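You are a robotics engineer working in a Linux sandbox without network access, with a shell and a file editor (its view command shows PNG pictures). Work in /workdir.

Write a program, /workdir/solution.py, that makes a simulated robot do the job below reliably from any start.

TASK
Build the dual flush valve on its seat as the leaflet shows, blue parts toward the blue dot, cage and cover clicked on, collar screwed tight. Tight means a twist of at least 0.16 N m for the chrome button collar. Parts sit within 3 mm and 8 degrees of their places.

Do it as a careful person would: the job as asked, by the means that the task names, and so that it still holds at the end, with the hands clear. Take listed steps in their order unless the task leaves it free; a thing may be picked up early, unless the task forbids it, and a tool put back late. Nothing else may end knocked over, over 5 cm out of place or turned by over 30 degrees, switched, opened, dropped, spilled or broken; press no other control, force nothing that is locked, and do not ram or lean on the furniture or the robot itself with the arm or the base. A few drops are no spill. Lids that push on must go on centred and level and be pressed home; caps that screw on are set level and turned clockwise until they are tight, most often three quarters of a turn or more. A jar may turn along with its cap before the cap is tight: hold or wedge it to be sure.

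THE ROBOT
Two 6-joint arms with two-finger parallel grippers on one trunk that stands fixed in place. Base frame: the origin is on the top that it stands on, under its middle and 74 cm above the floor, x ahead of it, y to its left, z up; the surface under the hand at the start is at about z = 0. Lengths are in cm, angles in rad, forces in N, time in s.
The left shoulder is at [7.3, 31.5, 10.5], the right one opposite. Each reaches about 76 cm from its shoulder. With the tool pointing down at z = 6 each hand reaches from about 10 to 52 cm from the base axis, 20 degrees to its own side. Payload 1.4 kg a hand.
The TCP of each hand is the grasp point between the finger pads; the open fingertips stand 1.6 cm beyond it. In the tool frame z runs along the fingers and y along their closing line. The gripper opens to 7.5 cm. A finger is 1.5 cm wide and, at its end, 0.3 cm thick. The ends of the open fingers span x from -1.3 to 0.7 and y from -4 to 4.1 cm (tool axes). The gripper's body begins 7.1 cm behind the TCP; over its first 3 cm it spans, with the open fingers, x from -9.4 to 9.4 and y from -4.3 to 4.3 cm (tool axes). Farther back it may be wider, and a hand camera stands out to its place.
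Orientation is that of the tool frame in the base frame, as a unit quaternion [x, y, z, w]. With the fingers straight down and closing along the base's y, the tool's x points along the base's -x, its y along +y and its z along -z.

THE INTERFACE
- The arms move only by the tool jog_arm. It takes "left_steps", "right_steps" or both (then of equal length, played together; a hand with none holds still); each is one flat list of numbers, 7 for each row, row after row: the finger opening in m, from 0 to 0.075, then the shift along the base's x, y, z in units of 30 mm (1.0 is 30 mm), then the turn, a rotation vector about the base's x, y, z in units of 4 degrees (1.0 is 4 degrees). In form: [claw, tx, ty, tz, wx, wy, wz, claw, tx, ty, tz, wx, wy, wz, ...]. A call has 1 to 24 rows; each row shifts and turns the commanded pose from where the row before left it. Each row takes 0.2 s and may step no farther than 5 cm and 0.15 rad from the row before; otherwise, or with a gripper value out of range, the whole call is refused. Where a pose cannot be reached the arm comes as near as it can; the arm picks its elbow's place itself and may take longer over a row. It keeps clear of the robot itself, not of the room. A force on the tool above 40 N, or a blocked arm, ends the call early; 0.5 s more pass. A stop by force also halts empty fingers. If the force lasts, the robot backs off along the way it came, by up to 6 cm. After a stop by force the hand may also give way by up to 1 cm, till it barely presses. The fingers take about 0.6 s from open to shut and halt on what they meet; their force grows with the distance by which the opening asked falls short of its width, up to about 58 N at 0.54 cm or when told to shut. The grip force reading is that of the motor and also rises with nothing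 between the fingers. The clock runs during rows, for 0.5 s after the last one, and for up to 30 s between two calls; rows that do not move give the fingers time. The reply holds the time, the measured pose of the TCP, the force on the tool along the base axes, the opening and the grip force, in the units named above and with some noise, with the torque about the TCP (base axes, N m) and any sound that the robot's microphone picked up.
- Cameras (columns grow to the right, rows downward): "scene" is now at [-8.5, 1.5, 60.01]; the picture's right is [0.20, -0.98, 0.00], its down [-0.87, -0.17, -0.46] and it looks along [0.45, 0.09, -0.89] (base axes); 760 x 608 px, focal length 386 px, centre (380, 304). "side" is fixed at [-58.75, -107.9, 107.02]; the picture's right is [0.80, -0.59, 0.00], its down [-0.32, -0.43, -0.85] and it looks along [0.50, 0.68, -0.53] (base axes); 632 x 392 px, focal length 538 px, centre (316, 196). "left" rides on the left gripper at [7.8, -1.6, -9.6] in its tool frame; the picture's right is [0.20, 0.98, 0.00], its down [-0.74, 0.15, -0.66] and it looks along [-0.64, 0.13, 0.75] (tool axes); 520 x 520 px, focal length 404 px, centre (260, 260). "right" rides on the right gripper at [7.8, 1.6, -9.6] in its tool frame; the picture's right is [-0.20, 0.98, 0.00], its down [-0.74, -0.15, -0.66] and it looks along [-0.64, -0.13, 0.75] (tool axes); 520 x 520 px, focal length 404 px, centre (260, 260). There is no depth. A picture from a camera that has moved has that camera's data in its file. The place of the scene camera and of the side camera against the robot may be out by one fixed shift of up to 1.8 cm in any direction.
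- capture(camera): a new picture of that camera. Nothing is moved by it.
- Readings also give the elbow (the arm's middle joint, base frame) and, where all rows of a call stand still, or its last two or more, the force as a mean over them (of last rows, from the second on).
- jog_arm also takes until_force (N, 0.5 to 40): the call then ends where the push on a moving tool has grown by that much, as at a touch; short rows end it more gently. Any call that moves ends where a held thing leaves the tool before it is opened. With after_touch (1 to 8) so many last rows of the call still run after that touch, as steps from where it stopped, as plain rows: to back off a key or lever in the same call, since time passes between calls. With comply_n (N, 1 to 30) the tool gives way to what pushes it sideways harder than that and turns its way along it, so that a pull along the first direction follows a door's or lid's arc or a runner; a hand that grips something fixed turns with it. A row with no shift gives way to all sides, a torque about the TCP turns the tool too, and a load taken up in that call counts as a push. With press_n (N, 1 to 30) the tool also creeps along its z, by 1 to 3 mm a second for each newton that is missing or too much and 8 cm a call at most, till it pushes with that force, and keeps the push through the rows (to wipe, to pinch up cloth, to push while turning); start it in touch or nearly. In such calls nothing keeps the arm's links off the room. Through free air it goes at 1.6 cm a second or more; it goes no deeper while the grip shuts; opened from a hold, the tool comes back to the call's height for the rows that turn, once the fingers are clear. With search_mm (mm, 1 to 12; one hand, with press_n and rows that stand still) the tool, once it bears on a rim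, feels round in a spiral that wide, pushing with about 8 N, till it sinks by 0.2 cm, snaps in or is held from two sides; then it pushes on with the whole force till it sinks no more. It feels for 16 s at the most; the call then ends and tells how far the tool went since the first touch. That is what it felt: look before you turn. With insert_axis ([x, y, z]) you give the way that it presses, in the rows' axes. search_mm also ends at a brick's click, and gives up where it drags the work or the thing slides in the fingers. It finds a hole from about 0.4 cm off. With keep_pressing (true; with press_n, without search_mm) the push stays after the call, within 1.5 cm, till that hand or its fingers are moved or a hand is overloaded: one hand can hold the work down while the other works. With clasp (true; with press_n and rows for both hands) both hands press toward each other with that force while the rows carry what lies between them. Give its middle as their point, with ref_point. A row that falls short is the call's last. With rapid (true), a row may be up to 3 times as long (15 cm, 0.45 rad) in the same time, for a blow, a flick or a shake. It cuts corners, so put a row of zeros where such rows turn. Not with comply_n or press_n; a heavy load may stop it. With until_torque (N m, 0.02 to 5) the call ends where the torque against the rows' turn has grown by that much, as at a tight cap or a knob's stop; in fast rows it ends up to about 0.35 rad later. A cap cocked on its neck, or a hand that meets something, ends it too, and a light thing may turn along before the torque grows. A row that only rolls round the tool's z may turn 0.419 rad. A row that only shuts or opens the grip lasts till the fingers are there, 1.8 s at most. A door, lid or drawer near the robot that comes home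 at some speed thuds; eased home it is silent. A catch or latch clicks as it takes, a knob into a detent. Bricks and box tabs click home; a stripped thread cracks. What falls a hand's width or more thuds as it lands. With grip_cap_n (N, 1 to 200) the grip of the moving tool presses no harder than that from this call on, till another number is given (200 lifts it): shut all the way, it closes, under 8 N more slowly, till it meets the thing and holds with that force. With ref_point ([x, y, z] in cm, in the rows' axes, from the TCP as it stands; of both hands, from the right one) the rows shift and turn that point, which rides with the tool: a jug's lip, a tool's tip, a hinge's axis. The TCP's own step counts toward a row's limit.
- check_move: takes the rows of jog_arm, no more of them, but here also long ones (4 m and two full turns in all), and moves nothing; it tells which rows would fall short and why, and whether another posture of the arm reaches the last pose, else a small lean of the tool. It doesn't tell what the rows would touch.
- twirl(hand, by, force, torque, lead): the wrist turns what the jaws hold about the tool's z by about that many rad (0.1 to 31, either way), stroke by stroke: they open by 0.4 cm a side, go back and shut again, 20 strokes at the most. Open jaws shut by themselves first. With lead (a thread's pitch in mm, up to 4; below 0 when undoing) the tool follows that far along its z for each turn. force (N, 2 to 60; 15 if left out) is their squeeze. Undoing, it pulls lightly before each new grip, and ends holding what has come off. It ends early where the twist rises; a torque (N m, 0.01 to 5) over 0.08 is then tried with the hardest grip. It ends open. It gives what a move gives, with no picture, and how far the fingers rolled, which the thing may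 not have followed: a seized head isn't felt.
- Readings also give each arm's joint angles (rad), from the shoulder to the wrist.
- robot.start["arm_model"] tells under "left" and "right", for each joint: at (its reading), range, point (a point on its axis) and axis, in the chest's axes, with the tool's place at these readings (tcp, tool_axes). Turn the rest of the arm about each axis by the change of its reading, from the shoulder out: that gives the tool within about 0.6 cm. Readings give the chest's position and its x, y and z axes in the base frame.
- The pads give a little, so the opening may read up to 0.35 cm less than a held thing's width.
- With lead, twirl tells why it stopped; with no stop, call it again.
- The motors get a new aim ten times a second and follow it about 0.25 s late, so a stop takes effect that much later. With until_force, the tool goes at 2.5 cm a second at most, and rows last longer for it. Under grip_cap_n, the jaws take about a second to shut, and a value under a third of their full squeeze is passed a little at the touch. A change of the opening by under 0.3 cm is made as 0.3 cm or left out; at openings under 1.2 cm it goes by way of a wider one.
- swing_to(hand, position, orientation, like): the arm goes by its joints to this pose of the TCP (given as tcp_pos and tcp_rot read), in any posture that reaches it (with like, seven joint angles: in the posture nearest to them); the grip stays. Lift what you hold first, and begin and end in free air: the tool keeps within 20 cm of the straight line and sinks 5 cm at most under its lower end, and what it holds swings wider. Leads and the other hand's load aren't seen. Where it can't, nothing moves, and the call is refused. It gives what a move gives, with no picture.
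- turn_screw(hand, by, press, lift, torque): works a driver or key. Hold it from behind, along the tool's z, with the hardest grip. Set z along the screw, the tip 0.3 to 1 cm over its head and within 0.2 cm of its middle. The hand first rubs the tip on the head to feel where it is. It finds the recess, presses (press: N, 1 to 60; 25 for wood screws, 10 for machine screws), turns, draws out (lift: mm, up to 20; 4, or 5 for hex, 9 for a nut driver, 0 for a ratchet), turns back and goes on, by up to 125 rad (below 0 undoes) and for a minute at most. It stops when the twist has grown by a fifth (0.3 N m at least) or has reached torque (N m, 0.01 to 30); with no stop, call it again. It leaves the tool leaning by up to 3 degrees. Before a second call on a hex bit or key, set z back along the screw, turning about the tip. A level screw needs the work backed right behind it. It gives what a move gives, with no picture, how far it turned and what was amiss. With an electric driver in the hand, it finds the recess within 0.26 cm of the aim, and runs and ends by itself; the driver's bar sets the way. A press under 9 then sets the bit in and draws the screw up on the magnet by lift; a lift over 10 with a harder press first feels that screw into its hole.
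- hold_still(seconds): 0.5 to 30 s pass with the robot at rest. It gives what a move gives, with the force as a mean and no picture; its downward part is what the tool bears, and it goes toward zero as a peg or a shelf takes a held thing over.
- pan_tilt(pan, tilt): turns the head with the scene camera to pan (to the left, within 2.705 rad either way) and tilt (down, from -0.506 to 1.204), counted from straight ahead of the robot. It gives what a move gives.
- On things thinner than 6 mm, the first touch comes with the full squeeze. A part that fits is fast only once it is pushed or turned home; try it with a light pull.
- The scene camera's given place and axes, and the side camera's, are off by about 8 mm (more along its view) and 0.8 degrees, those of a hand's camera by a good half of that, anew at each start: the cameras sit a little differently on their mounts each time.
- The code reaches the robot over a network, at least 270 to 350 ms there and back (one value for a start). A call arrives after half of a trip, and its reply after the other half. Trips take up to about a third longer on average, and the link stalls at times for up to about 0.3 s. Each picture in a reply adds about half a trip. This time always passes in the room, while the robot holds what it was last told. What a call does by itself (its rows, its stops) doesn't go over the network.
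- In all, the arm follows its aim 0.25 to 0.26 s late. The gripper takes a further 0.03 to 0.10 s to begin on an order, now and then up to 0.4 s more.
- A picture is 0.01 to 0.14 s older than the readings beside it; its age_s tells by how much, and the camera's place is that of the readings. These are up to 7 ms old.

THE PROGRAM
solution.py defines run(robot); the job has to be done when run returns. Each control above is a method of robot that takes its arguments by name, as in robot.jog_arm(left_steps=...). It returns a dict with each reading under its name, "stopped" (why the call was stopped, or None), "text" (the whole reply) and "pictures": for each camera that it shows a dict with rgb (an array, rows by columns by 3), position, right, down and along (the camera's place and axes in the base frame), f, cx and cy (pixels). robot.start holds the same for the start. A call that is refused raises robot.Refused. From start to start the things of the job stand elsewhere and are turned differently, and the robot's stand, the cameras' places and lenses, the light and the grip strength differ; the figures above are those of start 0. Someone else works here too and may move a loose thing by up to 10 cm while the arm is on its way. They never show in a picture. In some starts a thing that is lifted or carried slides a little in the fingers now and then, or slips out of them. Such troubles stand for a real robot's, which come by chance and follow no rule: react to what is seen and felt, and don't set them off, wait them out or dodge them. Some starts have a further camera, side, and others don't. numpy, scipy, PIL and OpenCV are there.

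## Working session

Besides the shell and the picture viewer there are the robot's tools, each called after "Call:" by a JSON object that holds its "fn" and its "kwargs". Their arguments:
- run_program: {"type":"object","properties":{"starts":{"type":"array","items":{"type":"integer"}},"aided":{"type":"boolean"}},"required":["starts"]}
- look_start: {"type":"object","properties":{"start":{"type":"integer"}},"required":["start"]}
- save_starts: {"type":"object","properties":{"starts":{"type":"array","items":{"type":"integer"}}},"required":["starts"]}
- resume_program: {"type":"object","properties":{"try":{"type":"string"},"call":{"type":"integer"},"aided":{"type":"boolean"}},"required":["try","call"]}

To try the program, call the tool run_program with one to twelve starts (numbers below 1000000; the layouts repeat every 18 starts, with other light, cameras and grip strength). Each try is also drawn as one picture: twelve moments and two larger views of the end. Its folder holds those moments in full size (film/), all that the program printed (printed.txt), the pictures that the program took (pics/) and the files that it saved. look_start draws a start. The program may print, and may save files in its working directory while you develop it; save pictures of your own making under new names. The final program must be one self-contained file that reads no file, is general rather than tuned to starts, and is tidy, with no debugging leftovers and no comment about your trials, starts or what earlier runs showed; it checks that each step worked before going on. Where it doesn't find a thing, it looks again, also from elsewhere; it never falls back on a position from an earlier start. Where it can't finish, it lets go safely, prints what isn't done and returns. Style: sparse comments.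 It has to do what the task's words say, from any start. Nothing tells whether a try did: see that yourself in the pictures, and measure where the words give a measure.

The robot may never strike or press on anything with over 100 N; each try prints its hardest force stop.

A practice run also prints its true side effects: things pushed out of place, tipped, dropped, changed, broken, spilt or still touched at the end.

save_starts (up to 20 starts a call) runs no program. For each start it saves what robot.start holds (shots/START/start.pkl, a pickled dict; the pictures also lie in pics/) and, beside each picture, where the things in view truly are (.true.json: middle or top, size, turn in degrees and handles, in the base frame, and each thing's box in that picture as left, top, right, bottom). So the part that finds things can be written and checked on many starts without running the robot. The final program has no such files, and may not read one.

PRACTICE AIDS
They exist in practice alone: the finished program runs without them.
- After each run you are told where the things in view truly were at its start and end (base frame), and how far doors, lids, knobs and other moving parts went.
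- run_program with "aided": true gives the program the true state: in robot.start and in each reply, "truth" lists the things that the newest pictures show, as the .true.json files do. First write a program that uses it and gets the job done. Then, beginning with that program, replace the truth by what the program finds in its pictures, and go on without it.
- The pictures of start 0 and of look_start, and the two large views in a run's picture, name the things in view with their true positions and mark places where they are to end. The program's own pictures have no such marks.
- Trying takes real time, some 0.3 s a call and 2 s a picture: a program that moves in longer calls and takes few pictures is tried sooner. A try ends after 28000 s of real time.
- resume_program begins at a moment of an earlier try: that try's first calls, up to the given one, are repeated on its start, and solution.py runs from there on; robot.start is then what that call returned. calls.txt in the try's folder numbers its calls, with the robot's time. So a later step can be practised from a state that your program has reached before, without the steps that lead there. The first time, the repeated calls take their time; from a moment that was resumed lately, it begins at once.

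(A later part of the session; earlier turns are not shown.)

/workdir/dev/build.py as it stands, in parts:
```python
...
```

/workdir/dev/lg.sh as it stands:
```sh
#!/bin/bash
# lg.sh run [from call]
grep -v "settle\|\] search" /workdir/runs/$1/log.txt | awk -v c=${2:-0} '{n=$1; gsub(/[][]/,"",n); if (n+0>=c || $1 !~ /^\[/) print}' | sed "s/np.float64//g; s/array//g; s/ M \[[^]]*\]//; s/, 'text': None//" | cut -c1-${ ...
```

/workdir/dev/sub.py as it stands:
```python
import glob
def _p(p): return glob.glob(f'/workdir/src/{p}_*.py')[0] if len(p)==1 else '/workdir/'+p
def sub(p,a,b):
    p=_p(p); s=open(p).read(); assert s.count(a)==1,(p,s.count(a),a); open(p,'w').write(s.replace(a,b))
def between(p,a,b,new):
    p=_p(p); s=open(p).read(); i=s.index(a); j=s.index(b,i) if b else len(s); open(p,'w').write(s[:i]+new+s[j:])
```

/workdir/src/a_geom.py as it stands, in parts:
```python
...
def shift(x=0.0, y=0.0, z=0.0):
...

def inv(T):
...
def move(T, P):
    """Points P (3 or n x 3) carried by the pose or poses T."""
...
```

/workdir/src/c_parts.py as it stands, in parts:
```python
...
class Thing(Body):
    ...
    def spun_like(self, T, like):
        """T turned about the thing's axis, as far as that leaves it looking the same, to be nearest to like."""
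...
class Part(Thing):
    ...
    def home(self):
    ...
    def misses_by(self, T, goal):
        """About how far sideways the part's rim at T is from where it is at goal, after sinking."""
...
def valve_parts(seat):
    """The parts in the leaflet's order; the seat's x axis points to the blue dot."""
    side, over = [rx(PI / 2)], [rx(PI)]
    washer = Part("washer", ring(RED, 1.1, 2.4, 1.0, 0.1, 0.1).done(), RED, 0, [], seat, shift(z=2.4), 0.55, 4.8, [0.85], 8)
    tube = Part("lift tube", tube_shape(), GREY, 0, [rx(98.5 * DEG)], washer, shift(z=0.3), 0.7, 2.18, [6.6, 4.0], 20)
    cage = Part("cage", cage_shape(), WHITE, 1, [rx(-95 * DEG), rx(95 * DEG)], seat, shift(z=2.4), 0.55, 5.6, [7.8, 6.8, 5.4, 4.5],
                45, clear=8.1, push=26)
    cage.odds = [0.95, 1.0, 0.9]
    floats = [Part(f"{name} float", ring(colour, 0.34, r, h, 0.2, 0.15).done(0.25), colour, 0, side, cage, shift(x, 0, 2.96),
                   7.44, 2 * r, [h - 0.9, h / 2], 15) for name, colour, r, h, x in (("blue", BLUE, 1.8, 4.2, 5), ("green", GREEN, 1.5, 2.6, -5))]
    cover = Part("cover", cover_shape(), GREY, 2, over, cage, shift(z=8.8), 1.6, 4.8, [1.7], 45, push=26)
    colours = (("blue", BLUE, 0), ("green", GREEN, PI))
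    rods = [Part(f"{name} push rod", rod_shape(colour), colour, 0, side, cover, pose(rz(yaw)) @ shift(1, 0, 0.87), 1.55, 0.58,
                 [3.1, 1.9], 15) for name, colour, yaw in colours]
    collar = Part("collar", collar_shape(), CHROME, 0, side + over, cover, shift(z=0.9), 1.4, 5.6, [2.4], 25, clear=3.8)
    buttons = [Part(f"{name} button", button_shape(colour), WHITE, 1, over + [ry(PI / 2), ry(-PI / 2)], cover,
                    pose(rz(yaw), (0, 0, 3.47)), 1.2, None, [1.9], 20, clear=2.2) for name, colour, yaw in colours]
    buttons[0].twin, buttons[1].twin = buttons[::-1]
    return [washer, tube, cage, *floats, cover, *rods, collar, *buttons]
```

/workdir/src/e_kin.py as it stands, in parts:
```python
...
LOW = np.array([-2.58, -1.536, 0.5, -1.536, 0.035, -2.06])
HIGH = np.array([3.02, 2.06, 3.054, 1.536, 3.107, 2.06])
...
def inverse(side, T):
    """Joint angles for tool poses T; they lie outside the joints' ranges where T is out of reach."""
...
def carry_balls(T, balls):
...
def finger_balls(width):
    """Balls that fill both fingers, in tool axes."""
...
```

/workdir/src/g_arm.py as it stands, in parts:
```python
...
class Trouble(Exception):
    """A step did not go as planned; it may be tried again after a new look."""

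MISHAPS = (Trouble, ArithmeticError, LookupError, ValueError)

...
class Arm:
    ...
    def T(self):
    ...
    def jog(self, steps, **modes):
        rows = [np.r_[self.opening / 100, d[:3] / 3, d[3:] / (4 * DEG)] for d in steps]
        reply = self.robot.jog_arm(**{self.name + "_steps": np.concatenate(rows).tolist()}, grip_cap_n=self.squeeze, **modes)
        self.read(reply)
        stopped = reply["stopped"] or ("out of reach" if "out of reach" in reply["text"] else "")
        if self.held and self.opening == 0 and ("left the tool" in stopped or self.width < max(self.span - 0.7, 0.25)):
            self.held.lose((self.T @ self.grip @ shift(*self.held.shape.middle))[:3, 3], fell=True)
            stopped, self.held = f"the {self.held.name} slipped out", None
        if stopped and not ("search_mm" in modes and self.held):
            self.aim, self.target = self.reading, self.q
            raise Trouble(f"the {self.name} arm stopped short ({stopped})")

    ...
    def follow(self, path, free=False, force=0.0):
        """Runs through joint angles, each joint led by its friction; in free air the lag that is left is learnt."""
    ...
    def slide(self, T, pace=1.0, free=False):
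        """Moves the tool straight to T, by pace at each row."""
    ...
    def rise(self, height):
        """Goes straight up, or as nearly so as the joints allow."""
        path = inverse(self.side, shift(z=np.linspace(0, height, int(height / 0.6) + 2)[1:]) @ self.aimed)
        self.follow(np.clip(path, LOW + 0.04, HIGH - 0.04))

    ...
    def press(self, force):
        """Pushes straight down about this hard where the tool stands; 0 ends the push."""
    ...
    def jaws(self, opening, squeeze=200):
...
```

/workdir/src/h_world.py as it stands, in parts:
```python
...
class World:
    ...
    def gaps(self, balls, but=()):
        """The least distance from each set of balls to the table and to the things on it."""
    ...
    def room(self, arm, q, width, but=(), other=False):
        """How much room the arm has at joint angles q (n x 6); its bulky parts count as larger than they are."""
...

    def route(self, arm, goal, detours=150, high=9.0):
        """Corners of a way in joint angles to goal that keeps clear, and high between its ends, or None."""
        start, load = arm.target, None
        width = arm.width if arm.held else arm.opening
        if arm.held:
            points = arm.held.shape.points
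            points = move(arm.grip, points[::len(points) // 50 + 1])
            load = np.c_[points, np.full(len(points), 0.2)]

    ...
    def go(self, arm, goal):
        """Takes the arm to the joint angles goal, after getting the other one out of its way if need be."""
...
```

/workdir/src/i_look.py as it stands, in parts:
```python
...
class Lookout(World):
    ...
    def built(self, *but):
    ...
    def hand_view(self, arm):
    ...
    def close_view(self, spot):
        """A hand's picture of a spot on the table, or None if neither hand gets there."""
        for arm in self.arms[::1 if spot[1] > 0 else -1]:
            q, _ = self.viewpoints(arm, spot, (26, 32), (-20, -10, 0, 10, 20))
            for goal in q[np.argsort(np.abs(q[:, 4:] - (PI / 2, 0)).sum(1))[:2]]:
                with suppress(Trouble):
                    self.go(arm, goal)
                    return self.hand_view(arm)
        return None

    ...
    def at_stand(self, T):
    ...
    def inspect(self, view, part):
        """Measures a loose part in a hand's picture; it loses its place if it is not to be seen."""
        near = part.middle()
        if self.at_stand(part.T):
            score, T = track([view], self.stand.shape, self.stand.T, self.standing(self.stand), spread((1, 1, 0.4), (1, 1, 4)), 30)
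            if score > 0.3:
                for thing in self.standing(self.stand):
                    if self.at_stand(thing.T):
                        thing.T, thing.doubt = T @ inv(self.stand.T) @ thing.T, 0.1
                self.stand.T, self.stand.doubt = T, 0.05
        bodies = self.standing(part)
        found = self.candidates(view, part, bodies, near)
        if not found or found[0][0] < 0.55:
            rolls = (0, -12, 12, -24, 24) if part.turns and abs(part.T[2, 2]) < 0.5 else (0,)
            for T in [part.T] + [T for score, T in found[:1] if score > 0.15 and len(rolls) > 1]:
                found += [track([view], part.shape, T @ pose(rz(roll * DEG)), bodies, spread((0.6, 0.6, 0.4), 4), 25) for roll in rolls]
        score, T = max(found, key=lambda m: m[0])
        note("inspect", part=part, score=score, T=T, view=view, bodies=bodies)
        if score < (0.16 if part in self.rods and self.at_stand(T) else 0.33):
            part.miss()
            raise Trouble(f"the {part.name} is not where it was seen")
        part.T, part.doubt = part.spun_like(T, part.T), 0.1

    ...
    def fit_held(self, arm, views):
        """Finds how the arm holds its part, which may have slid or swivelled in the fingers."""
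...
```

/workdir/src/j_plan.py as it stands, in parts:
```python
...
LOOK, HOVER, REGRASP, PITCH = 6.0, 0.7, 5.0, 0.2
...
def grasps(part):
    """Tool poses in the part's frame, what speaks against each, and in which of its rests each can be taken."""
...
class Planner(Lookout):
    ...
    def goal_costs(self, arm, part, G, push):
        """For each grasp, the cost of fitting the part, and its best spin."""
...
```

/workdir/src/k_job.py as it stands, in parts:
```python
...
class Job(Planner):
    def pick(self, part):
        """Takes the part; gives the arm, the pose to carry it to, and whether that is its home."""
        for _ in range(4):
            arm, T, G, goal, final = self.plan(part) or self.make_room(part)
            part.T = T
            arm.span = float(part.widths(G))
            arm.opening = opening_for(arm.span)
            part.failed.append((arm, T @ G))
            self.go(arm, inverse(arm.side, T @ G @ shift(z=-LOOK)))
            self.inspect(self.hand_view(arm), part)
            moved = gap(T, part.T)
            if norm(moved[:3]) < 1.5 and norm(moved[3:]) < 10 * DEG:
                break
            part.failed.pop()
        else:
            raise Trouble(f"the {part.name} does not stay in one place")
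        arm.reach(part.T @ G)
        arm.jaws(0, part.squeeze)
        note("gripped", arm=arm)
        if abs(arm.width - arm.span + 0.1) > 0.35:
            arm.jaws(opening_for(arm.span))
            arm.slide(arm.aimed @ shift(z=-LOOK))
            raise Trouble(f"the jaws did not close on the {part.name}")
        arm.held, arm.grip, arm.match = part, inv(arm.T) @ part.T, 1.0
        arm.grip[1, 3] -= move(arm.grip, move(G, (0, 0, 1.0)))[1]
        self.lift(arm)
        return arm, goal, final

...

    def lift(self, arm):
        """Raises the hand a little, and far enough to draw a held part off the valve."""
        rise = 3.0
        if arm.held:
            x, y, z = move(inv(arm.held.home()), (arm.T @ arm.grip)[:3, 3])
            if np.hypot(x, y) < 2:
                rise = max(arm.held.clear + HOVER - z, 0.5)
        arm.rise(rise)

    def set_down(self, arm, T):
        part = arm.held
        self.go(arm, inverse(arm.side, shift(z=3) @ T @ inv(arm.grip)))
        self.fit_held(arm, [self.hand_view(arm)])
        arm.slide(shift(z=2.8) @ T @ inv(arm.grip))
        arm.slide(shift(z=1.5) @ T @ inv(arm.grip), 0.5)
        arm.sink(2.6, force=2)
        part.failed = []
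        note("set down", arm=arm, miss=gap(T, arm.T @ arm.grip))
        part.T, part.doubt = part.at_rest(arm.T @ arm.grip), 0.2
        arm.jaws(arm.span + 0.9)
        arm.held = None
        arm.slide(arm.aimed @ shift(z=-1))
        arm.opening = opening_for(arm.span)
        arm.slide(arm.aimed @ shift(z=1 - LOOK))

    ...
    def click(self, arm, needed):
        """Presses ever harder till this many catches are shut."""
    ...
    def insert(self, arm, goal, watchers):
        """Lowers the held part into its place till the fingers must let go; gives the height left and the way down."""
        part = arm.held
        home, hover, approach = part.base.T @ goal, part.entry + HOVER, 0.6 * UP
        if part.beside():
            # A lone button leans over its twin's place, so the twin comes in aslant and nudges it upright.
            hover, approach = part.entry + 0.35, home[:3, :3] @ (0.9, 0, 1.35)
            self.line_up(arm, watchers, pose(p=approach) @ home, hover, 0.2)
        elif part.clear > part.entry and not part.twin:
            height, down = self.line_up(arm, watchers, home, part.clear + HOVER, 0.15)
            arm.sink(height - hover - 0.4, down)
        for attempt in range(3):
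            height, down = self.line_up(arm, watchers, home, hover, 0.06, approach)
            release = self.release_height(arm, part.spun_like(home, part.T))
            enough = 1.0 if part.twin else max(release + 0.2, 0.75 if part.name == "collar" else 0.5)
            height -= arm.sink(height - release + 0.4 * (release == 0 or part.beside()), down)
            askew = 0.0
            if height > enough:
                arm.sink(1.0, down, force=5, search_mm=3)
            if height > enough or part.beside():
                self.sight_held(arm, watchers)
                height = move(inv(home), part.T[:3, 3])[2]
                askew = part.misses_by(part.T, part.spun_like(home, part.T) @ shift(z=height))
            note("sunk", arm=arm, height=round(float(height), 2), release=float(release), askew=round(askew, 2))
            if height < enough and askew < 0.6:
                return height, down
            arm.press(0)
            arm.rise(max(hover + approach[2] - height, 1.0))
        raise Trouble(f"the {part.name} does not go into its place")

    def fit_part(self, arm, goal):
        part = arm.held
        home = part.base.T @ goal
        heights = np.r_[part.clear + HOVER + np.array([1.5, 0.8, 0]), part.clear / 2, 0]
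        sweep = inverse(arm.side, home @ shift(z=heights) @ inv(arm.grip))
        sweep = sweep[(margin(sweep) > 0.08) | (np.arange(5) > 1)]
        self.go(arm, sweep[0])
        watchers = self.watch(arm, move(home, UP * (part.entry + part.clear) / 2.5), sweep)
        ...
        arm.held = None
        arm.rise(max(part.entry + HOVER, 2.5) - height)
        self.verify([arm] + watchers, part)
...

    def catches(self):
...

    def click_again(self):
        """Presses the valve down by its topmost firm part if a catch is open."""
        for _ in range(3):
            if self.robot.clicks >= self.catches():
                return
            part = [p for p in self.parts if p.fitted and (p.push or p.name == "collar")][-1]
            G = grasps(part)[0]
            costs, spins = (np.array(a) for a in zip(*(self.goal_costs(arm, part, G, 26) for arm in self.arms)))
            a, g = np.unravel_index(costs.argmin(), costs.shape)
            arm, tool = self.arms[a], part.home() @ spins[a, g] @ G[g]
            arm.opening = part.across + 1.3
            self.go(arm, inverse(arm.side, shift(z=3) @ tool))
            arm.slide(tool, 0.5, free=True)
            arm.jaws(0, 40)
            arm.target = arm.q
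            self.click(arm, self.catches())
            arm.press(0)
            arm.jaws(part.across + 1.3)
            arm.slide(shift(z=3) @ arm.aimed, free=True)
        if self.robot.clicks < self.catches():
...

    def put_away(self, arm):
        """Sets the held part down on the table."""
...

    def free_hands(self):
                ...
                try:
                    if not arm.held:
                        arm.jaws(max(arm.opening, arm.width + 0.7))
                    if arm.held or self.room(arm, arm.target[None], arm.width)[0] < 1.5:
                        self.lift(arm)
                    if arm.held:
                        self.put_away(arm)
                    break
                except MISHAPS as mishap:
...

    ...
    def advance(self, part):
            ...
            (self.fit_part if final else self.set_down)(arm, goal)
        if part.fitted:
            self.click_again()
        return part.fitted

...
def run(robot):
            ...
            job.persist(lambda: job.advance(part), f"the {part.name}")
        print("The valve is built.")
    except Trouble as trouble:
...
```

View /workdir/v/a.jpg

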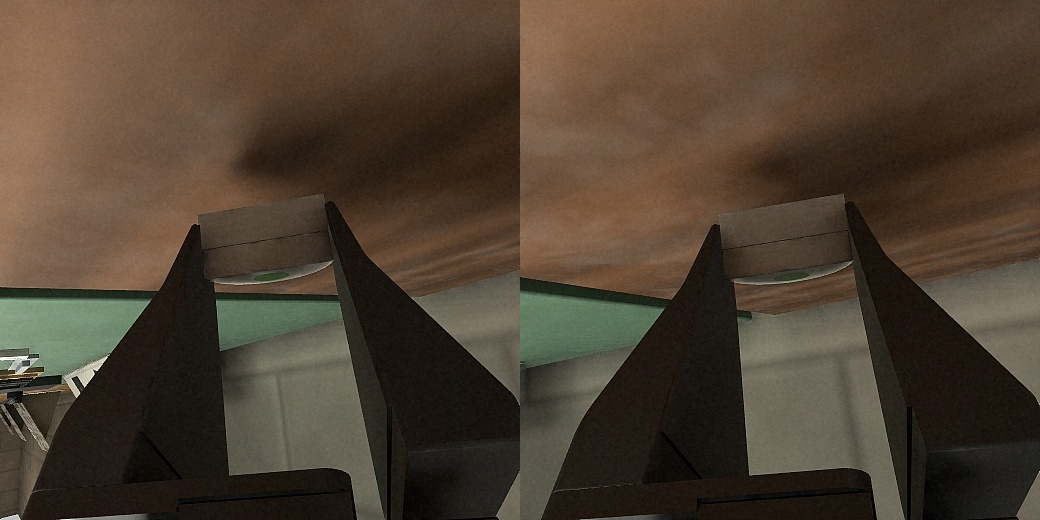

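```bash
cd /workdir/dev && python3 - <<'E'
from sub import *
sub('h','''    def route(self, arm''','''    def back_off(self, arm, least=0.0):
        """Raises the empty hand till its fingers have room, however they open or shut."""
        heights = least + np.arange(0, 9, 0.4)
        fingers = np.vstack([finger_balls(width) for width in np.linspace(0, 7.5, 9)])
        height = heights[np.minimum(self.gaps(carry_balls(shift(z=heights) @ arm.aimed, fingers)), 1.2).argmax()]
        if height > 0:
            arm.rise(height)

    def route(self, arm''')
sub('g','''MISHAPS =''','''class OutOfReach(Trouble):
    """The arm went as far as its joints let it."""


MISHAPS =''')
sub('g','''            raise Trouble(f"the {self.name} arm stopped short ({stopped})")''','''            raise (OutOfReach if stopped == "out of reach" else Trouble)(f"the {self.name} arm stopped short ({stopped})")''')
sub('g','''        self.follow(np.clip(path, LOW + 0.04, HIGH - 0.04))''','''        with suppress(OutOfReach):
            self.follow(np.clip(path, LOW + 0.06, HIGH - 0.06))''')
sub('k','''            part.T = T
            arm.span''','''            part.T = T
            self.back_off(arm)
            arm.span''')
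sub('k','''        if abs(arm.width - arm.span + 0.1) > 0.35:''','''        if not -0.25 < arm.span - arm.width < (0.68 if part.name == "washer" else 0.45):''')
between('k','''    def lift(self, arm):''','''    def set_down''','''    def lift(self, arm):
        """Raises the held part a little, and far enough to draw it off the valve."""
        x, y, z = move(inv(arm.held.home()), (arm.T @ arm.grip)[:3, 3])
        arm.rise(max(arm.held.clear + HOVER - z, 0.5) if np.hypot(x, y) < 2 else 3.0)

''')
sub('k','''        self.fit_held(arm, [self.hand_view(arm)])
''','''        with suppress(Trouble):
            self.fit_held(arm, [self.hand_view(arm)])
''')
sub('k','''                height = move(inv(home), part.T[:3, 3])[2]
                askew''','''                height = max(move(inv(home), part.T[:3, 3])[2], 0)
                askew''')
sub('k','''        arm.rise(max(part.entry + HOVER, 2.5) - height)''','''        self.back_off(arm, max(part.entry + HOVER, 2.5) - height)''')
between('k','''    def click_again(self):''','''    def put_away''','''    def click_again(self):
        """Presses the valve down by its topmost firm part."""
        part = [p for p in self.parts if p.fitted and (p.push or p.name == "collar")][-1]
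        G = grasps(part)[0]
        costs, spins = (np.array(a) for a in zip(*(self.goal_costs(arm, part, G, 26) for arm in self.arms)))
        a, g = np.unravel_index(costs.argmin(), costs.shape)
        arm, tool = self.arms[a], part.home() @ spins[a, g] @ G[g]
        self.back_off(arm)
        arm.opening = part.across + 1.3
        self.go(arm, inverse(arm.side, shift(z=4) @ tool))
        arm.slide(tool, 0.5, free=True)
        arm.jaws(0)
        arm.target = arm.q
        self.click(arm, self.catches())
        arm.press(0)
        arm.jaws(part.across + 1.3)
        self.back_off(arm, 3)

''')
sub('k','''                    if not arm.held:
                        arm.jaws(max(arm.opening, arm.width + 0.7))
                    if arm.held or self.room(arm, arm.target[None], arm.width)[0] < 1.5:
                        self.lift(arm)
                    if arm.held:
                        self.put_away(arm)
                    break''','''                    if arm.held:
                        self.lift(arm)
                        self.put_away(arm)
                    else:
                        arm.jaws(arm.opening or arm.width + 0.7)
                        self.back_off(arm)
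                    break''')
sub('k','''        if part.fitted:
            self.click_again()
        return part.fitted''','''        for _ in range(2):
            if part.fitted and self.robot.clicks < self.catches():
                self.click_again()
        if part.fitted and part.push and self.robot.clicks < self.catches():
            raise Trouble(f"the {part.name} does not click on")
        return part.fitted''')
sub('k','''                arm.held = None
                self.lift(arm)''','''                arm.held = None
                self.back_off(arm, 3)''')
sub('k','''        print("The valve is built.")''','''        print("The valve is built" + (", but a catch may be open." if job.robot.clicks < job.catches() else "."))''')
sub('i','''        if score < (0.16 if part in self.rods and self.at_stand(T) else 0.33):''','''        expected = part.misses_by(T, part.spun_like(part.T, T)) < 0.8
        if score < (0.16 if part in self.rods and self.at_stand(T) else 0.21 if expected else 0.33):''')
sub('c','[3.1, 1.9], 15)','[3.3, 1.9], 15)')
E
cd /workdir && python3 dev/build.py && grep -n "self.lift" src/*.py && cd dev && python3 t19.py 10 11
```

```text
2325 lines
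src/k_job.py:30:        self.lift(arm)
src/k_job.py:230:                        self.lift(arm)
10 [33.  1.] [16, 129, 2388, 136, 136, 384, 68, 68, 78, 420, 420]
wher:l 0.8+1.1 t5 | lube:l 0.2+0.1 t15 | cage:l 0.3+13.6 t-85 via2 | cage:l 1.2+7.4 t-45 via1 | cage:l 0.4+0.5 t25 | boat:l 0.2+0.7 t20 | goat:r 0.2+0.6 t20 | cver:l 0.6+0.2 t20 | brod:r 0.3+0.5 t25 | grod:r 0.3+0.5 t25 | clar:l 0.3+2.2 t25 | bton:l 0.9+1.5 t25 | w2.0 r0.00 gton:r 1.1+4.0 t30 | w2.0 r0.90 12s
11 [ 34. -30.] wher:r 0.7+1.1 t-0 | lube:r 0.1+0.1 t15 | cage:r 0.1+13.4 t105 via2 | cage:l 1.2+7.0 t-45 via1 | cage:r 0.2+0.3 t20 | boat:r 0.2+1.0 t20 | goat:r 0.0+0.7 t10 | cver:r 0.6+0.1 t15 | brod:r 0.2+0.2 t20 | grod:r 0.2+0.2 t20 | clar:r 0.4+2.0 t20 | bton:r 0.6+0.7 t20 | w2.0 r0.00 gton:r 0.1+9.0 t10 via1 | gton:r 0.8+3.0 t20 | w2.0 r0.90 12s
```

Call:
{"fn": "run_program", "kwargs": {"starts": [33,34,35,36,46,47,48,37]}}

```text
start 33: the program ran to its end; ended at 1621 s after 665 calls; force stops 0; side effects: none; picture: runs/044_start33/film.png
truly, at the start (base frame, cm): red valve washer middle [39.9, 6.7, 0.5], turned 164.0 degrees; grey lift tube middle [16.4, 18.3, 3.9], turned -126.0 degrees; blue float middle [21.6, 34.6, 2.1], turned -135.0 degrees; green float middle [37.2, 20.2, 1.3], turned -174.0 degrees; blue push rod middle [22.3, -14.6, 2.5], turned -90.0 degrees; blue dotted button middle [41.4, 41.8, 1.1], turned 62.0 degrees; green push rod middle [22.3, -18.8, 2.5], turned -90.0 degrees; green dotted button middle [9.7, -2.8, 1.1], turned 20.0 degrees; valve cage middle [50.8, -18.8, 3.1], turned -57.0 degrees; grey valve cover middle [25.1, 45.9, 1.2], turned 90.0 degrees; chrome button collar middle [35.6, -26.2, 1.7], turned 145.0 degrees; valve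 leaflet middle [57.0, 15.6, 13.3], turned -89.0 degrees
truly, at the end (base frame, cm): red valve washer middle [28.3, 6.8, 2.9], turned 159.0 degrees; grey lift tube middle [28.3, 6.8, 6.7], turned -157.0 degrees; blue float middle [28.3, 11.7, 7.5], turned 81.0 degrees; green float middle [28.3, 1.7, 6.7], turned 127.0 degrees; blue dotted button middle [28.3, 8.0, 15.8], turned 88.0 degrees; green dotted button middle [27.9, 5.9, 16.5], turned -94.0 degrees; valve cage middle [28.3, 6.8, 7.6], turned -90.0 degrees; grey valve cover middle [28.3, 6.8, 12.4], turned 90.0 degrees; chrome button collar middle [28.3, 6.8, 13.8], turned -154.0 degrees
Trying again: the green button is not on the valve
Trying again: the green button is not where it was seen
Trying again: no grasp brings the green button to its place
Trying again: no grasp brings the green button to its place
Trying again: the green button is not where it was seen
Trying again: no grasp brings the green button to its place
Trying again: no grasp brings the green button to its place
Trying again: no grasp brings the green button to its place
Stopped: gave up on the green button. Not fitted: green button.

start 34: the program ran to its end; ended at 1468 s after 586 calls; force stops 0; side effects: none; picture: runs/044_start34/film.png
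truly, at the start (base frame, cm): red valve washer middle [11.3, 16.6, 0.5], turned 20.0 degrees; grey lift tube middle [45.0, -5.1, 3.9], turned -177.0 degrees; blue float middle [25.8, 4.6, 2.1], turned -96.0 degrees; green float middle [32.9, -39.5, 1.3], turned -27.0 degrees; blue push rod middle [27.3, -29.6, 2.5], turned -90.0 degrees; blue dotted button middle [21.2, 11.6, 1.1], turned -25.0 degrees; green push rod middle [27.3, -33.8, 2.5], turned -90.0 degrees; green dotted button middle [53.6, -42.8, 1.1], turned 81.0 degrees; valve cage middle [16.2, -14.3, 3.1], turned 44.0 degrees; grey valve cover middle [35.0, 18.6, 1.2], turned 86.0 degrees; chrome button collar middle [51.7, -33.1, 1.7], turned 169.0 degrees; valve leaflet middle [63.9, -4.3, 13.3], turned -96.0 degrees
truly, at the end (base frame, cm): red valve washer middle [33.3, -8.1, 3.0], turned -9.0 degrees; grey lift tube middle [33.3, -8.4, 6.8], turned 148.0 degrees; blue float middle [33.3, -3.1, 7.5], turned -82.0 degrees; green float middle [33.3, -13.2, 6.7], turned 92.0 degrees; blue dotted button middle [33.3, -7.1, 15.8], turned 89.0 degrees; green dotted button middle [33.3, -9.2, 15.8], turned -91.0 degrees; valve cage middle [33.3, -8.2, 7.6], turned -90.0 degrees; grey valve cover middle [33.3, -8.2, 12.4], turned 90.0 degrees; chrome button collar middle [33.3, -8.2, 13.8], turned -128.0 degrees
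Trying again: the blue button is not to be seen in the fingers
The valve is built.

start 35: the program ran to its end; ended at 1363 s after 523 calls; force stops 0; side effects: none; picture: runs/044_start35/film.png
truly, at the start (base frame, cm): red valve washer middle [15.7, 25.0, 0.5], turned 163.0 degrees; grey lift tube middle [26.2, 36.4, 3.9], turned -103.0 degrees; blue float middle [24.6, 8.0, 2.1], turned -61.0 degrees; green float middle [19.1, -5.6, 1.3], turned -131.0 degrees; blue push rod middle [27.3, 0.4, 2.5], turned -90.0 degrees; blue dotted button middle [7.8, 51.4, 1.1], turned -10.0 degrees; green push rod middle [27.3, -3.8, 2.5], turned -90.0 degrees; green dotted button middle [15.6, 9.4, 1.1], turned -166.0 degrees; valve cage middle [45.4, -9.4, 3.1], turned 175.0 degrees; grey valve cover middle [40.8, 46.8, 1.2], turned -167.0 degrees; chrome button collar middle [45.4, 28.1, 1.7], turned 75.0 degrees; valve leaflet middle [62.9, 29.3, 13.3], turned -82.0 degrees
truly, at the end (base frame, cm): red valve washer middle [33.3, 21.8, 2.9], turned 128.0 degrees; grey lift tube middle [33.2, 21.8, 6.7], turned -133.0 degrees; blue float middle [33.3, 26.8, 7.5], turned 42.0 degrees; green float middle [33.3, 16.8, 6.7], turned -133.0 degrees; blue push rod middle [33.3, 22.8, 14.0], turned -33.0 degrees; blue dotted button middle [33.3, 22.8, 15.8], turned 87.0 degrees; green push rod middle [33.3, 20.8, 14.0], turned -30.0 degrees; green dotted button middle [33.3, 20.7, 15.8], turned -93.0 degrees; valve cage middle [33.3, 21.8, 7.6], turned -90.0 degrees; grey valve cover middle [33.3, 21.8, 12.4], turned 90.0 degrees; chrome button collar middle [33.3, 21.8, 13.8], turned 77.0 degrees; grey nozzle strip middle [24.8, -85.9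, 0.8], turned -90.0 degrees
Trying again: the green button is not where it was seen
The valve is built.

start 36: the program ran to its end; ended at 1270 s after 509 calls; force stops 0; side effects: none; picture: runs/044_start36/film.png
truly, at the start (base frame, cm): red valve washer middle [21.2, 47.9, 0.5], turned -165.0 degrees; grey lift tube middle [39.7, 27.7, 3.9], turned 123.0 degrees; blue float middle [15.9, 6.0, 2.1], turned -40.0 degrees; green float middle [14.7, 19.5, 1.3], turned 11.0 degrees; blue dotted button middle [20.5, 39.5, 1.1], turned 121.0 degrees; green push rod middle [22.3, -8.8, 2.5], turned -90.0 degrees; green dotted button middle [31.3, -0.9, 1.1], turned 161.0 degrees; valve cage middle [47.7, -20.1, 3.1], turned -129.0 degrees; grey valve cover middle [38.1, 49.5, 1.2], turned -151.0 degrees; chrome button collar middle [3.4, 10.0, 1.7], turned 144.0 degrees
truly, at the end (base frame, cm): red valve washer middle [28.2, 16.8, 2.9], turned 91.0 degrees; grey lift tube middle [28.2, 16.8, 6.7], turned 94.0 degrees; blue float middle [28.3, 21.8, 7.5], turned -53.0 degrees; green float middle [28.3, 11.8, 6.7], turned -62.0 degrees; blue dotted button middle [28.2, 17.8, 15.8], turned 89.0 degrees; green push rod middle [28.3, 15.8, 14.0], turned -12.0 degrees; green dotted button middle [28.3, 15.8, 15.8], turned -92.0 degrees; valve cage middle [28.3, 16.8, 7.6], turned -90.0 degrees; grey valve cover middle [28.3, 16.8, 12.4], turned 90.0 degrees; chrome button collar middle [28.3, 16.8, 13.8], turned -123.0 degrees
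The valve is built.

start 46: the program ran to its end; ended at 1287 s after 504 calls; force stops 0; side effects: none; picture: runs/044_start46/film.png
truly, at the start (base frame, cm): red valve washer middle [25.2, 13.3, 0.5], turned 123.0 degrees; grey lift tube middle [14.2, 15.2, 3.9], turned 76.0 degrees; blue float middle [21.3, 23.2, 2.1], turned -125.0 degrees; green float middle [30.2, -32.0, 1.3], turned -85.0 degrees; blue push rod middle [27.3, -19.6, 2.5], turned -90.0 degrees; blue dotted button middle [43.8, 16.3, 1.1], turned -6.0 degrees; green push rod middle [27.3, -23.8, 2.5], turned -90.0 degrees; green dotted button middle [38.1, -20.4, 1.1], turned -8.0 degrees; valve cage middle [13.7, -4.0, 3.1], turned -136.0 degrees; grey valve cover middle [38.7, 35.2, 1.2], turned 153.0 degrees; chrome button collar middle [30.0, -12.3, 1.7], turned -173.0 degrees; valve leaflet middle [59.1, -5.3, 13.3], turned -93.0 degrees
truly, at the end (base frame, cm): red valve washer middle [33.3, 1.8, 2.9], turned 112.0 degrees; grey lift tube middle [33.3, 1.8, 6.7], turned 68.0 degrees; blue float middle [33.3, 6.8, 7.5], turned 155.0 degrees; green float middle [33.3, -3.2, 6.7], turned 5.0 degrees; blue push rod middle [33.3, 2.8, 14.0], turned -58.0 degrees; blue dotted button middle [33.3, 2.8, 15.8], turned 89.0 degrees; green push rod middle [33.3, 0.8, 14.0], turned -77.0 degrees; green dotted button middle [33.4, 0.7, 15.8], turned -91.0 degrees; valve cage middle [33.3, 1.8, 7.6], turned -90.0 degrees; grey valve cover middle [33.3, 1.8, 12.4], turned 90.0 degrees; chrome button collar middle [33.3, 1.8, 13.8], turned -172.0 degrees
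The valve is built.

start 47: the program ran to its end; ended at 1527 s after 597 calls; force stops 0; side effects: none; picture: runs/044_start47/film.png
truly, at the start (base frame, cm): red valve washer middle [17.1, -21.6, 0.5], turned 47.0 degrees; grey lift tube middle [39.5, -2.9, 3.9], turned -136.0 degrees; blue float middle [41.7, 5.8, 2.1], turned 84.0 degrees; green float middle [36.7, -61.5, 1.3], turned -98.0 degrees; blue push rod middle [27.3, -49.6, 2.5], turned -90.0 degrees; blue dotted button middle [22.8, -11.5, 1.1], turned 138.0 degrees; green push rod middle [27.3, -53.8, 2.5], turned -90.0 degrees; green dotted button middle [43.0, -55.6, 1.1], turned 78.0 degrees; valve cage middle [13.0, -47.5, 3.1], turned -44.0 degrees; grey valve cover middle [12.5, -3.4, 1.2], turned 61.0 degrees; chrome button collar middle [37.1, -42.0, 1.7], turned -17.0 degrees
truly, at the end (base frame, cm): red valve washer middle [33.3, -28.2, 2.9], turned 45.0 degrees; grey lift tube middle [33.3, -28.2, 6.7], turned 178.0 degrees; blue float middle [33.3, -23.2, 7.5], turned 114.0 degrees; green float middle [33.4, -33.2, 6.7], turned -129.0 degrees; blue dotted button middle [33.3, -27.2, 15.8], turned 88.0 degrees; green dotted button middle [33.3, -29.2, 15.8], turned -92.0 degrees; valve cage middle [33.3, -28.2, 7.6], turned -90.0 degrees; grey valve cover middle [33.3, -28.2, 12.4], turned -90.0 degrees; chrome button collar middle [33.3, -28.2, 13.8], turned -16.0 degrees; red scrap tray middle [31.8, 66.5, 1.4], turned -90.0 degrees
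Trying again: the left arm stopped short (the cage slipped out)
The valve is built.

start 48: the program ran to its end; ended at 1451 s after 573 calls; force stops 0; side effects: none; picture: runs/044_start48/film.png
truly, at the start (base frame, cm): red valve washer middle [43.3, 23.5, 0.5], turned 72.0 degrees; grey lift tube middle [32.9, 22.4, 3.9], turned 112.0 degrees; blue float middle [45.5, 9.0, 2.1], turned -3.0 degrees; green float middle [27.7, -7.8, 1.3], turned 147.0 degrees; blue push rod middle [27.3, -19.6, 2.5], turned -90.0 degrees; blue dotted button middle [19.3, 5.0, 1.1], turned 83.0 degrees; green push rod middle [27.3, -23.8, 2.5], turned -90.0 degrees; green dotted button middle [15.9, -15.1, 1.1], turned -106.0 degrees; valve cage middle [39.8, -19.8, 3.1], turned 142.0 degrees; grey valve cover middle [38.9, 34.7, 1.2], turned 127.0 degrees; chrome button collar middle [20.0, -3.6, 1.7], turned 56.0 degrees; valve leaflet middle [62.5, 7.1, 13.3], turned -96.0 degrees
truly, at the end (base frame, cm): red valve washer middle [33.3, 1.7, 2.9], turned 30.0 degrees; grey lift tube middle [33.4, 1.7, 6.7], turned 77.0 degrees; blue float middle [33.3, 6.8, 7.5], turned -48.0 degrees; green float middle [33.2, -3.2, 6.7], turned 163.0 degrees; blue dotted button middle [33.2, 2.7, 15.8], turned 90.0 degrees; green dotted button middle [33.3, 0.7, 15.8], turned -89.0 degrees; valve cage middle [33.3, 1.8, 7.6], turned -90.0 degrees; grey valve cover middle [33.3, 1.8, 12.4], turned 90.0 degrees; chrome button collar middle [33.3, 1.8, 13.8], turned 86.0 degrees
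Trying again: the left hand was held up on its way in
Trying again: the cage is not where it was seen
The valve is built.

start 37: the program ran to its end; ended at 2533 s after 1117 calls; force stops 0; side effects: none; picture: runs/044_start37/film.png
truly, at the start (base frame, cm): red valve washer middle [45.7, 23.4, 0.5], turned -30.0 degrees; grey lift tube middle [42.9, -26.7, 3.9], turned -148.0 degrees; blue float middle [30.4, 11.9, 2.1], turned -68.0 degrees; green float middle [16.8, -14.5, 1.3], turned -180.0 degrees; blue push rod middle [27.3, -29.6, 2.5], turned -90.0 degrees; blue dotted button middle [31.3, 26.8, 1.1], turned 15.0 degrees; green push rod middle [27.3, -33.8, 2.5], turned -90.0 degrees; green dotted button middle [37.3, -44.9, 1.1], turned 162.0 degrees; valve cage middle [18.5, -47.2, 3.1], turned -4.0 degrees; grey valve cover middle [22.4, -2.0, 1.2], turned -92.0 degrees; chrome button collar middle [27.2, -22.2, 1.7], turned 109.0 degrees; valve leaflet middle [63.3, -16.0, 13.3], turned -92.0 degrees
truly, at the end (base frame, cm): red valve washer middle [33.3, -8.1, 2.9], turned -89.0 degrees; grey lift tube middle [33.3, -8.0, 6.7], turned -149.0 degrees; blue float middle [48.4, -53.4, 2.1], turned -142.0 degrees; green float middle [16.8, -14.5, 1.3], turned -180.0 degrees; blue push rod middle [27.3, -29.6, 2.5], turned -90.0 degrees; blue dotted button middle [31.3, 26.8, 1.1], turned 15.0 degrees; green push rod middle [27.3, -33.8, 2.5], turned -90.0 degrees; green dotted button middle [37.3, -44.9, 1.1], turned 162.0 degrees; valve cage middle [33.3, -8.2, 7.6], turned -90.0 degrees; grey valve cover middle [22.4, -2.0, 1.2], turned -92.0 degrees; chrome button collar middle [27.2, -22.2, 1.7], turned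 109.0 degrees
Trying again: the cage is not where it was seen
Trying again: the cage is not where it was seen
Trying again: the blue float cannot be lined up
Trying again: the blue float does not go into its place
Trying again: the blue float does not go into its place
Trying again: the blue float does not go into its place
Trying again: the blue float does not go into its place
Trying again: the blue float does not go into its place
Trying again: the blue float does not go into its place
Trying again: the blue float does not go into its place
Stopped: gave up on the blue float. Not fitted: blue float, green float, cover, blue push rod, green push rod, collar, blue button, green button.
```

```bash
cd /workdir && dev/lg.sh 044_start37 0 190 | awk '/===== blue float/,0' | grep -v "reach {}" | head -70
```

```text
[309] ===== blue float 545s
[309] plan blue float right cost 0.2+0.5 tilt 20 tcp z 3.99 at [30.06 11.33 -0.  ]  []
[311] inspect blue float score 0.68 edges 0.71 125 moved [9.0 -2.9 4.9mm 0.9 -0.5 0.0deg] z 0.49
[315]   gripped {}  F [-1.16 -1.5   0.27] w 3.42
[321] held blue float own 0.55/124 0.05/54 base 0.05/83 0.51/215 grip [0.0 0.0 -0.1mm -0.0 -0.1 0.0deg] local [3.5 -3.0 1.0mm -0.1 -0.2 -0.1deg]
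[321]   hover blue float [-1.2 1.1 12.3mm -0.3 0.1 0.0deg]
[325] held blue float own 0.53/124 0.09/53 base 0.04/75 0.47/197 grip [0.1 0.0 -0.1mm -0.0 -0.0 0.0deg] local [2.2 -3.2 0.6mm -0.1 -0.1 0.0deg]
[325]   hover blue float [1.1 0.3 -2.2mm -0.3 -0.0 0.0deg]
[334] held blue float own 0.54/124 0.10/54 base 0.04/76 0.47/200 grip [-0.0 -0.0 0.0mm 0.0 0.0 -0.0deg] local [3.2 -3.2 0.8mm 0.0 0.0 -0.2deg]
[334]   hover blue float [-0.5 -0.6 -0.1mm 0.1 -0.1 -0.0deg]
[335]   sink {'rows': 24, 'gone': 0.89} [-0.9 0.9 -8.9mm 0.9 -0.9 0.0deg] F [2.09 1.32 4.47] w 3.42
[336]   sink {'rows': 4, 'gone': 0.45} [2.0 -1.2 -4.5mm 3.1 -2.9 1.1deg] F [-0.14  0.57  6.87] w 3.3
[338] SLIP blue float 0.29 -> 0.32 [2.8 -0.3 -4.2mm 0.8 7.8 -0.3deg]
[338] held blue float own 0.47/123 0.13/47 base 0.05/69 0.47/182 grip [-0.0 -0.0 0.0mm 0.0 0.0 -0.0deg] local [2.5 -1.3 -1.2mm -0.1 0.1 -0.1deg]
[338]   sunk {'height': 7.22, 'release': 0.0, 'askew': 0.61}  F [-0.14  0.57  6.87] w 3.3
[342] held blue float own 0.49/125 0.12/45 base 0.05/73 0.52/209 grip [0.0 0.0 -0.0mm 0.0 0.0 -0.0deg] local [2.9 0.0 -1.2mm -0.0 0.0 -0.1deg]
[342]   hover blue float [-2.1 -16.6 5.2mm -3.5 -2.7 0.0deg]
[349] held blue float own 0.51/125 0.13/45 base 0.05/69 0.47/204 grip [-0.0 -0.0 0.1mm 0.0 0.0 -0.0deg] local [0.2 1.4 -0.4mm 0.1 0.1 -0.0deg]
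[349]   hover blue float [2.7 -1.2 -0.9mm -0.0 0.0 0.0deg]
[352] held blue float own 0.51/124 0.13/44 base 0.05/72 0.50/196 grip [-0.0 -0.0 0.0mm 0.0 0.0 -0.0deg] local [1.6 2.2 -0.8mm 0.1 0.1 -0.1deg]
[352]   hover blue float [-1.4 -0.8 -0.9mm 0.1 -0.1 -0.0deg]
[359] held blue float own 0.52/125 0.11/46 base 0.05/68 0.49/202 grip [-0.0 -0.0 0.1mm 0.1 0.0 -0.0deg] local [-1.3 2.2 0.3mm 0.1 0.1 0.0deg]
[359]   hover blue float [3.3 -0.1 -1.1mm -0.1 0.0 0.0deg]
[362] held blue float own 0.52/126 0.14/45 base 0.05/72 0.51/196 grip [0.0 -0.0 -0.0mm 0.1 0.1 -0.0deg] local [1.0 3.2 -0.6mm 0.2 0.1 -0.0deg]
[362]   hover blue float [-2.4 -1.3 0.2mm -0.2 -0.0 0.0deg]
[365] held blue float own 0.52/126 0.15/47 base 0.03/72 0.50/198 grip [-0.0 -0.0 0.0mm 0.1 0.0 -0.0deg] local [1.8 -0.2 -1.0mm 0.1 0.2 -0.2deg]
[365]   hover blue float [-1.1 3.6 1.5mm -0.1 -0.1 0.0deg]
[366] TROUBLE the blue float cannot be lined up
[374]   sink {'rows': 9, 'gone': 1.74} [3.0 -1.5 -17.4mm -0.4 -0.7 -0.0deg] F [0.37 0.04 2.43] w 3.3
[375]   sink {'rows': 3, 'gone': 1.75} [3.0 -1.6 -17.5mm -0.4 -0.7 -0.0deg] F [ 0.74 -0.02  3.74] w 3.3
[375]   set down {} [3.2 -1.0 -0.4mm -0.6 -0.6 -0.2deg] F [ 0.74 -0.02  3.74] w 3.3
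[378] plan blue float right cost 0.2+0.5 tilt 20 tcp z 3.99 at [ 46.3  -52.81   0.  ]  []
[380] inspect blue float score 0.65 edges 0.73 118 moved [4.9 -3.0 2.0mm -0.9 -0.2 -0.0deg] z 0.20
[393]   gripped {}  F [ 0.03 -0.06  0.51] w 3.28
[399] held blue float own 0.52/126 0.07/56 base 0.04/75 0.54/220 grip [0.1 0.0 -0.1mm -0.0 -0.0 0.0deg] local [2.5 -2.3 0.9mm -0.2 0.0 -0.1deg]
[399]   hover blue float [4.1 1.9 16.9mm 0.7 -0.7 -0.0deg]
[404] held blue float own 0.51/124 0.14/53 base 0.05/76 0.48/199 grip [-0.0 -0.0 0.0mm 0.0 -0.0 -0.0deg] local [3.7 -2.7 0.8mm -0.2 0.0 -0.2deg]
[404]   hover blue float [-1.6 0.5 -0.4mm -0.1 0.0 0.0deg]
[410] held blue float own 0.51/124 0.08/54 base 0.04/74 0.47/209 grip [0.0 0.0 -0.1mm -0.0 -0.0 0.0deg] local [1.9 -2.8 1.0mm -0.2 0.0 -0.1deg]
[410]   hover blue float [1.8 0.4 0.5mm 0.2 0.1 -0.0deg]
[415] held blue float own 0.51/124 0.13/55 base 0.06/79 0.49/199 grip [-0.0 -0.0 0.0mm -0.0 -0.0 -0.0deg] local [4.8 -3.8 0.4mm 0.1 -0.0 -0.2deg]
[415]   hover blue float [-2.7 0.4 1.1mm -0.4 -0.1 0.0deg]
[420] held blue float own 0.52/124 0.10/53 base 0.04/74 0.46/207 grip [0.1 0.0 -0.2mm 0.0 -0.1 -0.0deg] local [2.8 -3.4 0.5mm 0.0 -0.0 -0.1deg]
[420]   hover blue float [2.1 0.1 -1.5mm 0.1 0.2 -0.0deg]
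[421]   sink {'rows': 24, 'gone': 0.68} [-1.1 -0.8 -6.8mm 1.1 -1.1 -0.1deg] F [2.21 0.95 4.5 ] w 3.28
[422]   sink {'rows': 4, 'gone': 0.18} [0.6 -0.5 -1.8mm 2.7 -2.6 -0.2deg] F [-0.23 -0.22  6.99] w 3.28
[424] held blue float own 0.52/124 0.11/50 base 0.05/69 0.46/194 grip [0.0 -0.0 -0.0mm 0.0 -0.0 -0.0deg] local [1.9 0.5 -0.7mm -0.1 -0.0 -0.1deg]
[424]   sunk {'height': 7.21, 'release': 0.0, 'askew': 0.63}  F [-0.23 -0.22  6.99] w 3.28
[428] held blue float own 0.52/124 0.09/45 base 0.05/72 0.47/206 grip [0.0 -0.0 -0.0mm 0.0 0.0 -0.0deg] local [-0.4 0.7 1.1mm 0.1 0.1 -0.0deg]
[428]   hover blue float [4.5 -10.9 -1.5mm 2.0 -3.0 0.0deg]
[436] held blue float own 0.53/123 0.10/53 base 0.03/78 0.48/197 grip [0.1 0.0 -0.1mm -0.0 -0.0 0.0deg] local [2.4 -2.6 0.6mm -0.1 0.0 -0.2deg]
[436]   hover blue float [-2.5 3.7 0.5mm 0.2 -0.1 -0.0deg]
[440] held blue float own 0.52/124 0.14/54 base 0.04/75 0.48/201 grip [0.1 0.0 -0.2mm -0.0 -0.1 0.0deg] local [3.6 -2.5 0.4mm -0.0 0.0 -0.2deg]
[440]   hover blue float [-1.2 -0.4 -0.1mm 0.1 0.0 -0.0deg]
[444] held blue float own 0.53/124 0.10/54 base 0.04/72 0.47/203 grip [0.0 0.0 -0.0mm -0.0 0.0 0.0deg] local [2.2 -2.6 0.9mm -0.1 0.1 -0.2deg]
[444]   hover blue float [1.1 0.0 0.1mm 0.1 0.2 -0.0deg]
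[451] held blue float own 0.52/123 0.10/53 base 0.03/73 0.48/202 grip [0.1 0.0 -0.2mm -0.0 -0.1 0.0deg] local [2.1 -2.4 1.0mm -0.1 -0.0 -0.1deg]
[451]   hover blue float [0.0 -0.3 1.3mm 0.0 -0.1 0.0deg]
[452]   sink {'rows': 24, 'gone': 1.03} [-0.5 -0.1 -10.3mm 1.0 -0.8 0.0deg] F [2.11 1.17 4.44] w 3.28
[453]   sink {'rows': 4, 'gone': 0.2} [-0.4 -0.6 -2.0mm 3.1 -3.0 -0.4deg] F [-0.2  -0.21  7.03] w 3.28
[455] held blue float own 0.50/123 0.11/48 base 0.04/71 0.49/185 grip [-0.0 -0.0 0.1mm 0.0 0.0 -0.0deg] local [0.9 2.2 -0.9mm 0.0 0.0 -0.0deg]
[455]   sunk {'height': 7.17, 'release': 0.0, 'askew': 0.55}  F [-0.2  -0.21  7.03] w 3.28
[459] held blue float own 0.51/123 0.09/45 base 0.03/77 0.54/214 grip [0.0 -0.0 -0.0mm 0.0 0.0 -0.0deg] local [0.3 0.5 -0.1mm -0.0 0.0 0.0deg]
[459]   hover blue float [-5.0 -12.2 12.1mm 3.1 -4.1 -0.0deg]
[467] held blue float own 0.51/124 0.09/47 base 0.03/75 0.49/197 grip [-0.0 -0.0 0.1mm 0.0 0.0 -0.0deg] local [0.3 0.5 0.7mm 0.0 0.0 -0.0deg]
[467]   hover blue float [-0.1 0.6 -1.1mm -0.2 0.2 0.0deg]
[468]   sink {'rows': 24, 'gone': 0.83} [-1.0 -0.4 -8.3mm 1.0 -1.0 -0.0deg] F [2.02 0.86 4.45] w 3.28
[469]   sink {'rows': 4, 'gone': 0.22} [1.6 -1.7 -2.2mm 3.5 -3.4 -0.6deg] F [-0.2  -0.04  6.9 ] w 3.28
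[471] held blue float own 0.51/125 0.11/51 base 0.04/70 0.46/180 grip [0.0 -0.0 0.0mm 0.0 0.0 -0.0deg] local [1.4 1.0 -1.5mm -0.1 -0.0 -0.0deg]
[471]   sunk {'height': 7.14, 'release': 0.0, 'askew': 0.3}  F [-0.2  -0.04  6.9 ] w 3.28
```

```bash
cd /workdir && dev/lg.sh 044_start33 0 190 | awk '/===== green button/,0' | grep -v "reach {}" | head -36
```

```text
[485] ===== green button 874s
[485] plan green button right cost 5.6+3.2 tilt 25 tcp z 3.21 at [ 7.88 -2.86  0.  ]  []
[489] inspect green button score 0.66 edges 0.70 96 moved [-1.5 -1.3 1.4mm 0.3 0.1 2.6deg] z 0.14
[493]   gripped {}  F [ 0.25 -0.31  0.75] w 3.7
[497] held green button own 0.52/87 base 0.38/48 grip [0.0 0.1 0.2mm -0.3 0.4 -0.5deg] local [-0.9 -0.1 2.0mm 0.3 -0.7 -0.4deg]
[497]   hover green button [0.7 11.5 13.2mm -1.3 1.0 2.8deg]
[500] held green button own 0.53/77 base 0.45/99 grip [0.0 0.0 -0.1mm -0.0 -0.1 -0.0deg] local [-1.1 0.9 2.0mm 0.2 -0.7 0.0deg]
[500]   hover green button [0.2 -0.7 3.4mm -0.1 0.1 -0.4deg]
[501] held green button own 0.54/76 base 0.47/97 grip [-0.0 0.0 -0.0mm -0.0 -0.0 0.0deg] local [-1.2 0.4 2.4mm 0.1 -0.7 0.0deg]
[501]   hover green button [0.1 -9.1 16.5mm -0.0 0.1 -0.4deg]
[506] held green button own 0.59/82 base 0.50/117 grip [0.0 0.0 -0.1mm -0.1 -0.0 -0.1deg] local [-1.0 1.0 1.8mm 0.3 -0.9 0.3deg]
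[506]   hover green button [-0.3 -1.0 1.4mm 0.1 -0.0 0.1deg]
[518] held green button own 0.58/83 base 0.50/118 grip [0.0 0.0 -0.0mm -0.1 -0.0 -0.1deg] local [-1.2 1.2 1.3mm 0.2 -0.9 0.3deg]
[518]   hover green button [0.1 -0.4 -1.3mm -0.1 0.3 0.4deg]
[519]   sink {'rows': 3, 'gone': 0.59} [-0.9 1.0 -5.9mm -0.2 0.2 0.1deg] F [0.91 1.49 3.45] w 3.7
[520]   sink {'rows': 2, 'gone': 0.59} [-0.9 0.9 -5.9mm -0.2 0.2 0.1deg] F [0.6  1.34 5.18] w 3.7
[521] held green button own 0.57/86 base 0.48/117 grip [-0.0 -0.0 0.0mm -0.1 -0.0 -0.1deg] local [-0.8 0.9 1.2mm 0.2 -0.9 0.1deg]
[521]   sunk {'height': 0.83, 'release': 0.9, 'askew': 0.13}  F [0.6  1.34 5.18] w 3.7
[525] placed green button own 0.21/63 base 0.46/38
[525]   result green button [0.2 -0.9 -2.3mm -1.1 2.9 1.7deg]
[525] TROUBLE the green button is not on the valve
[541] plan green button left cost 2.1+1.6 tilt 20 tcp z 3.22 at [16.56 75.98 -0.01]  []
[543] inspect green button score 0.24 edges 0.22 56 moved [-101.6 -14.5 22.6mm -168.2 63.3 -0.1deg] z 2.25
[543] TROUBLE the green button is not where it was seen
[558] inspect green button score 0.41 edges 0.20 73 moved [0.8 -0.3 -0.2mm -0.2 -0.5 0.5deg] z 2.20
[558] TROUBLE no grasp brings the green button to its place
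[573] inspect green button score 0.33 edges 0.22 31 moved [-83.6 39.4 -1.6mm 79.7 62.7 80.9deg] z 2.10
[573] TROUBLE no grasp brings the green button to its place
[586] plan green button left cost 5.1+1.6 tilt 20 tcp z 3.22 at [11.3  75.9   0.03]  []
[588] inspect green button score 0.15 edges 0.16 94 moved [5.0 0.3 0.3mm -0.4 -1.6 1.9deg] z 0.06
[588] TROUBLE the green button is not where it was seen
[615] TROUBLE no grasp brings the green button to its place
[641] TROUBLE no grasp brings the green button to its place
[661] inspect green button score 0.43 edges 0.23 58 moved [-136.9 -6.9 7.3mm 4.5 8.2 7.6deg] z 0.66
[661] TROUBLE no grasp brings the green button to its place
[665] end 1089s
```

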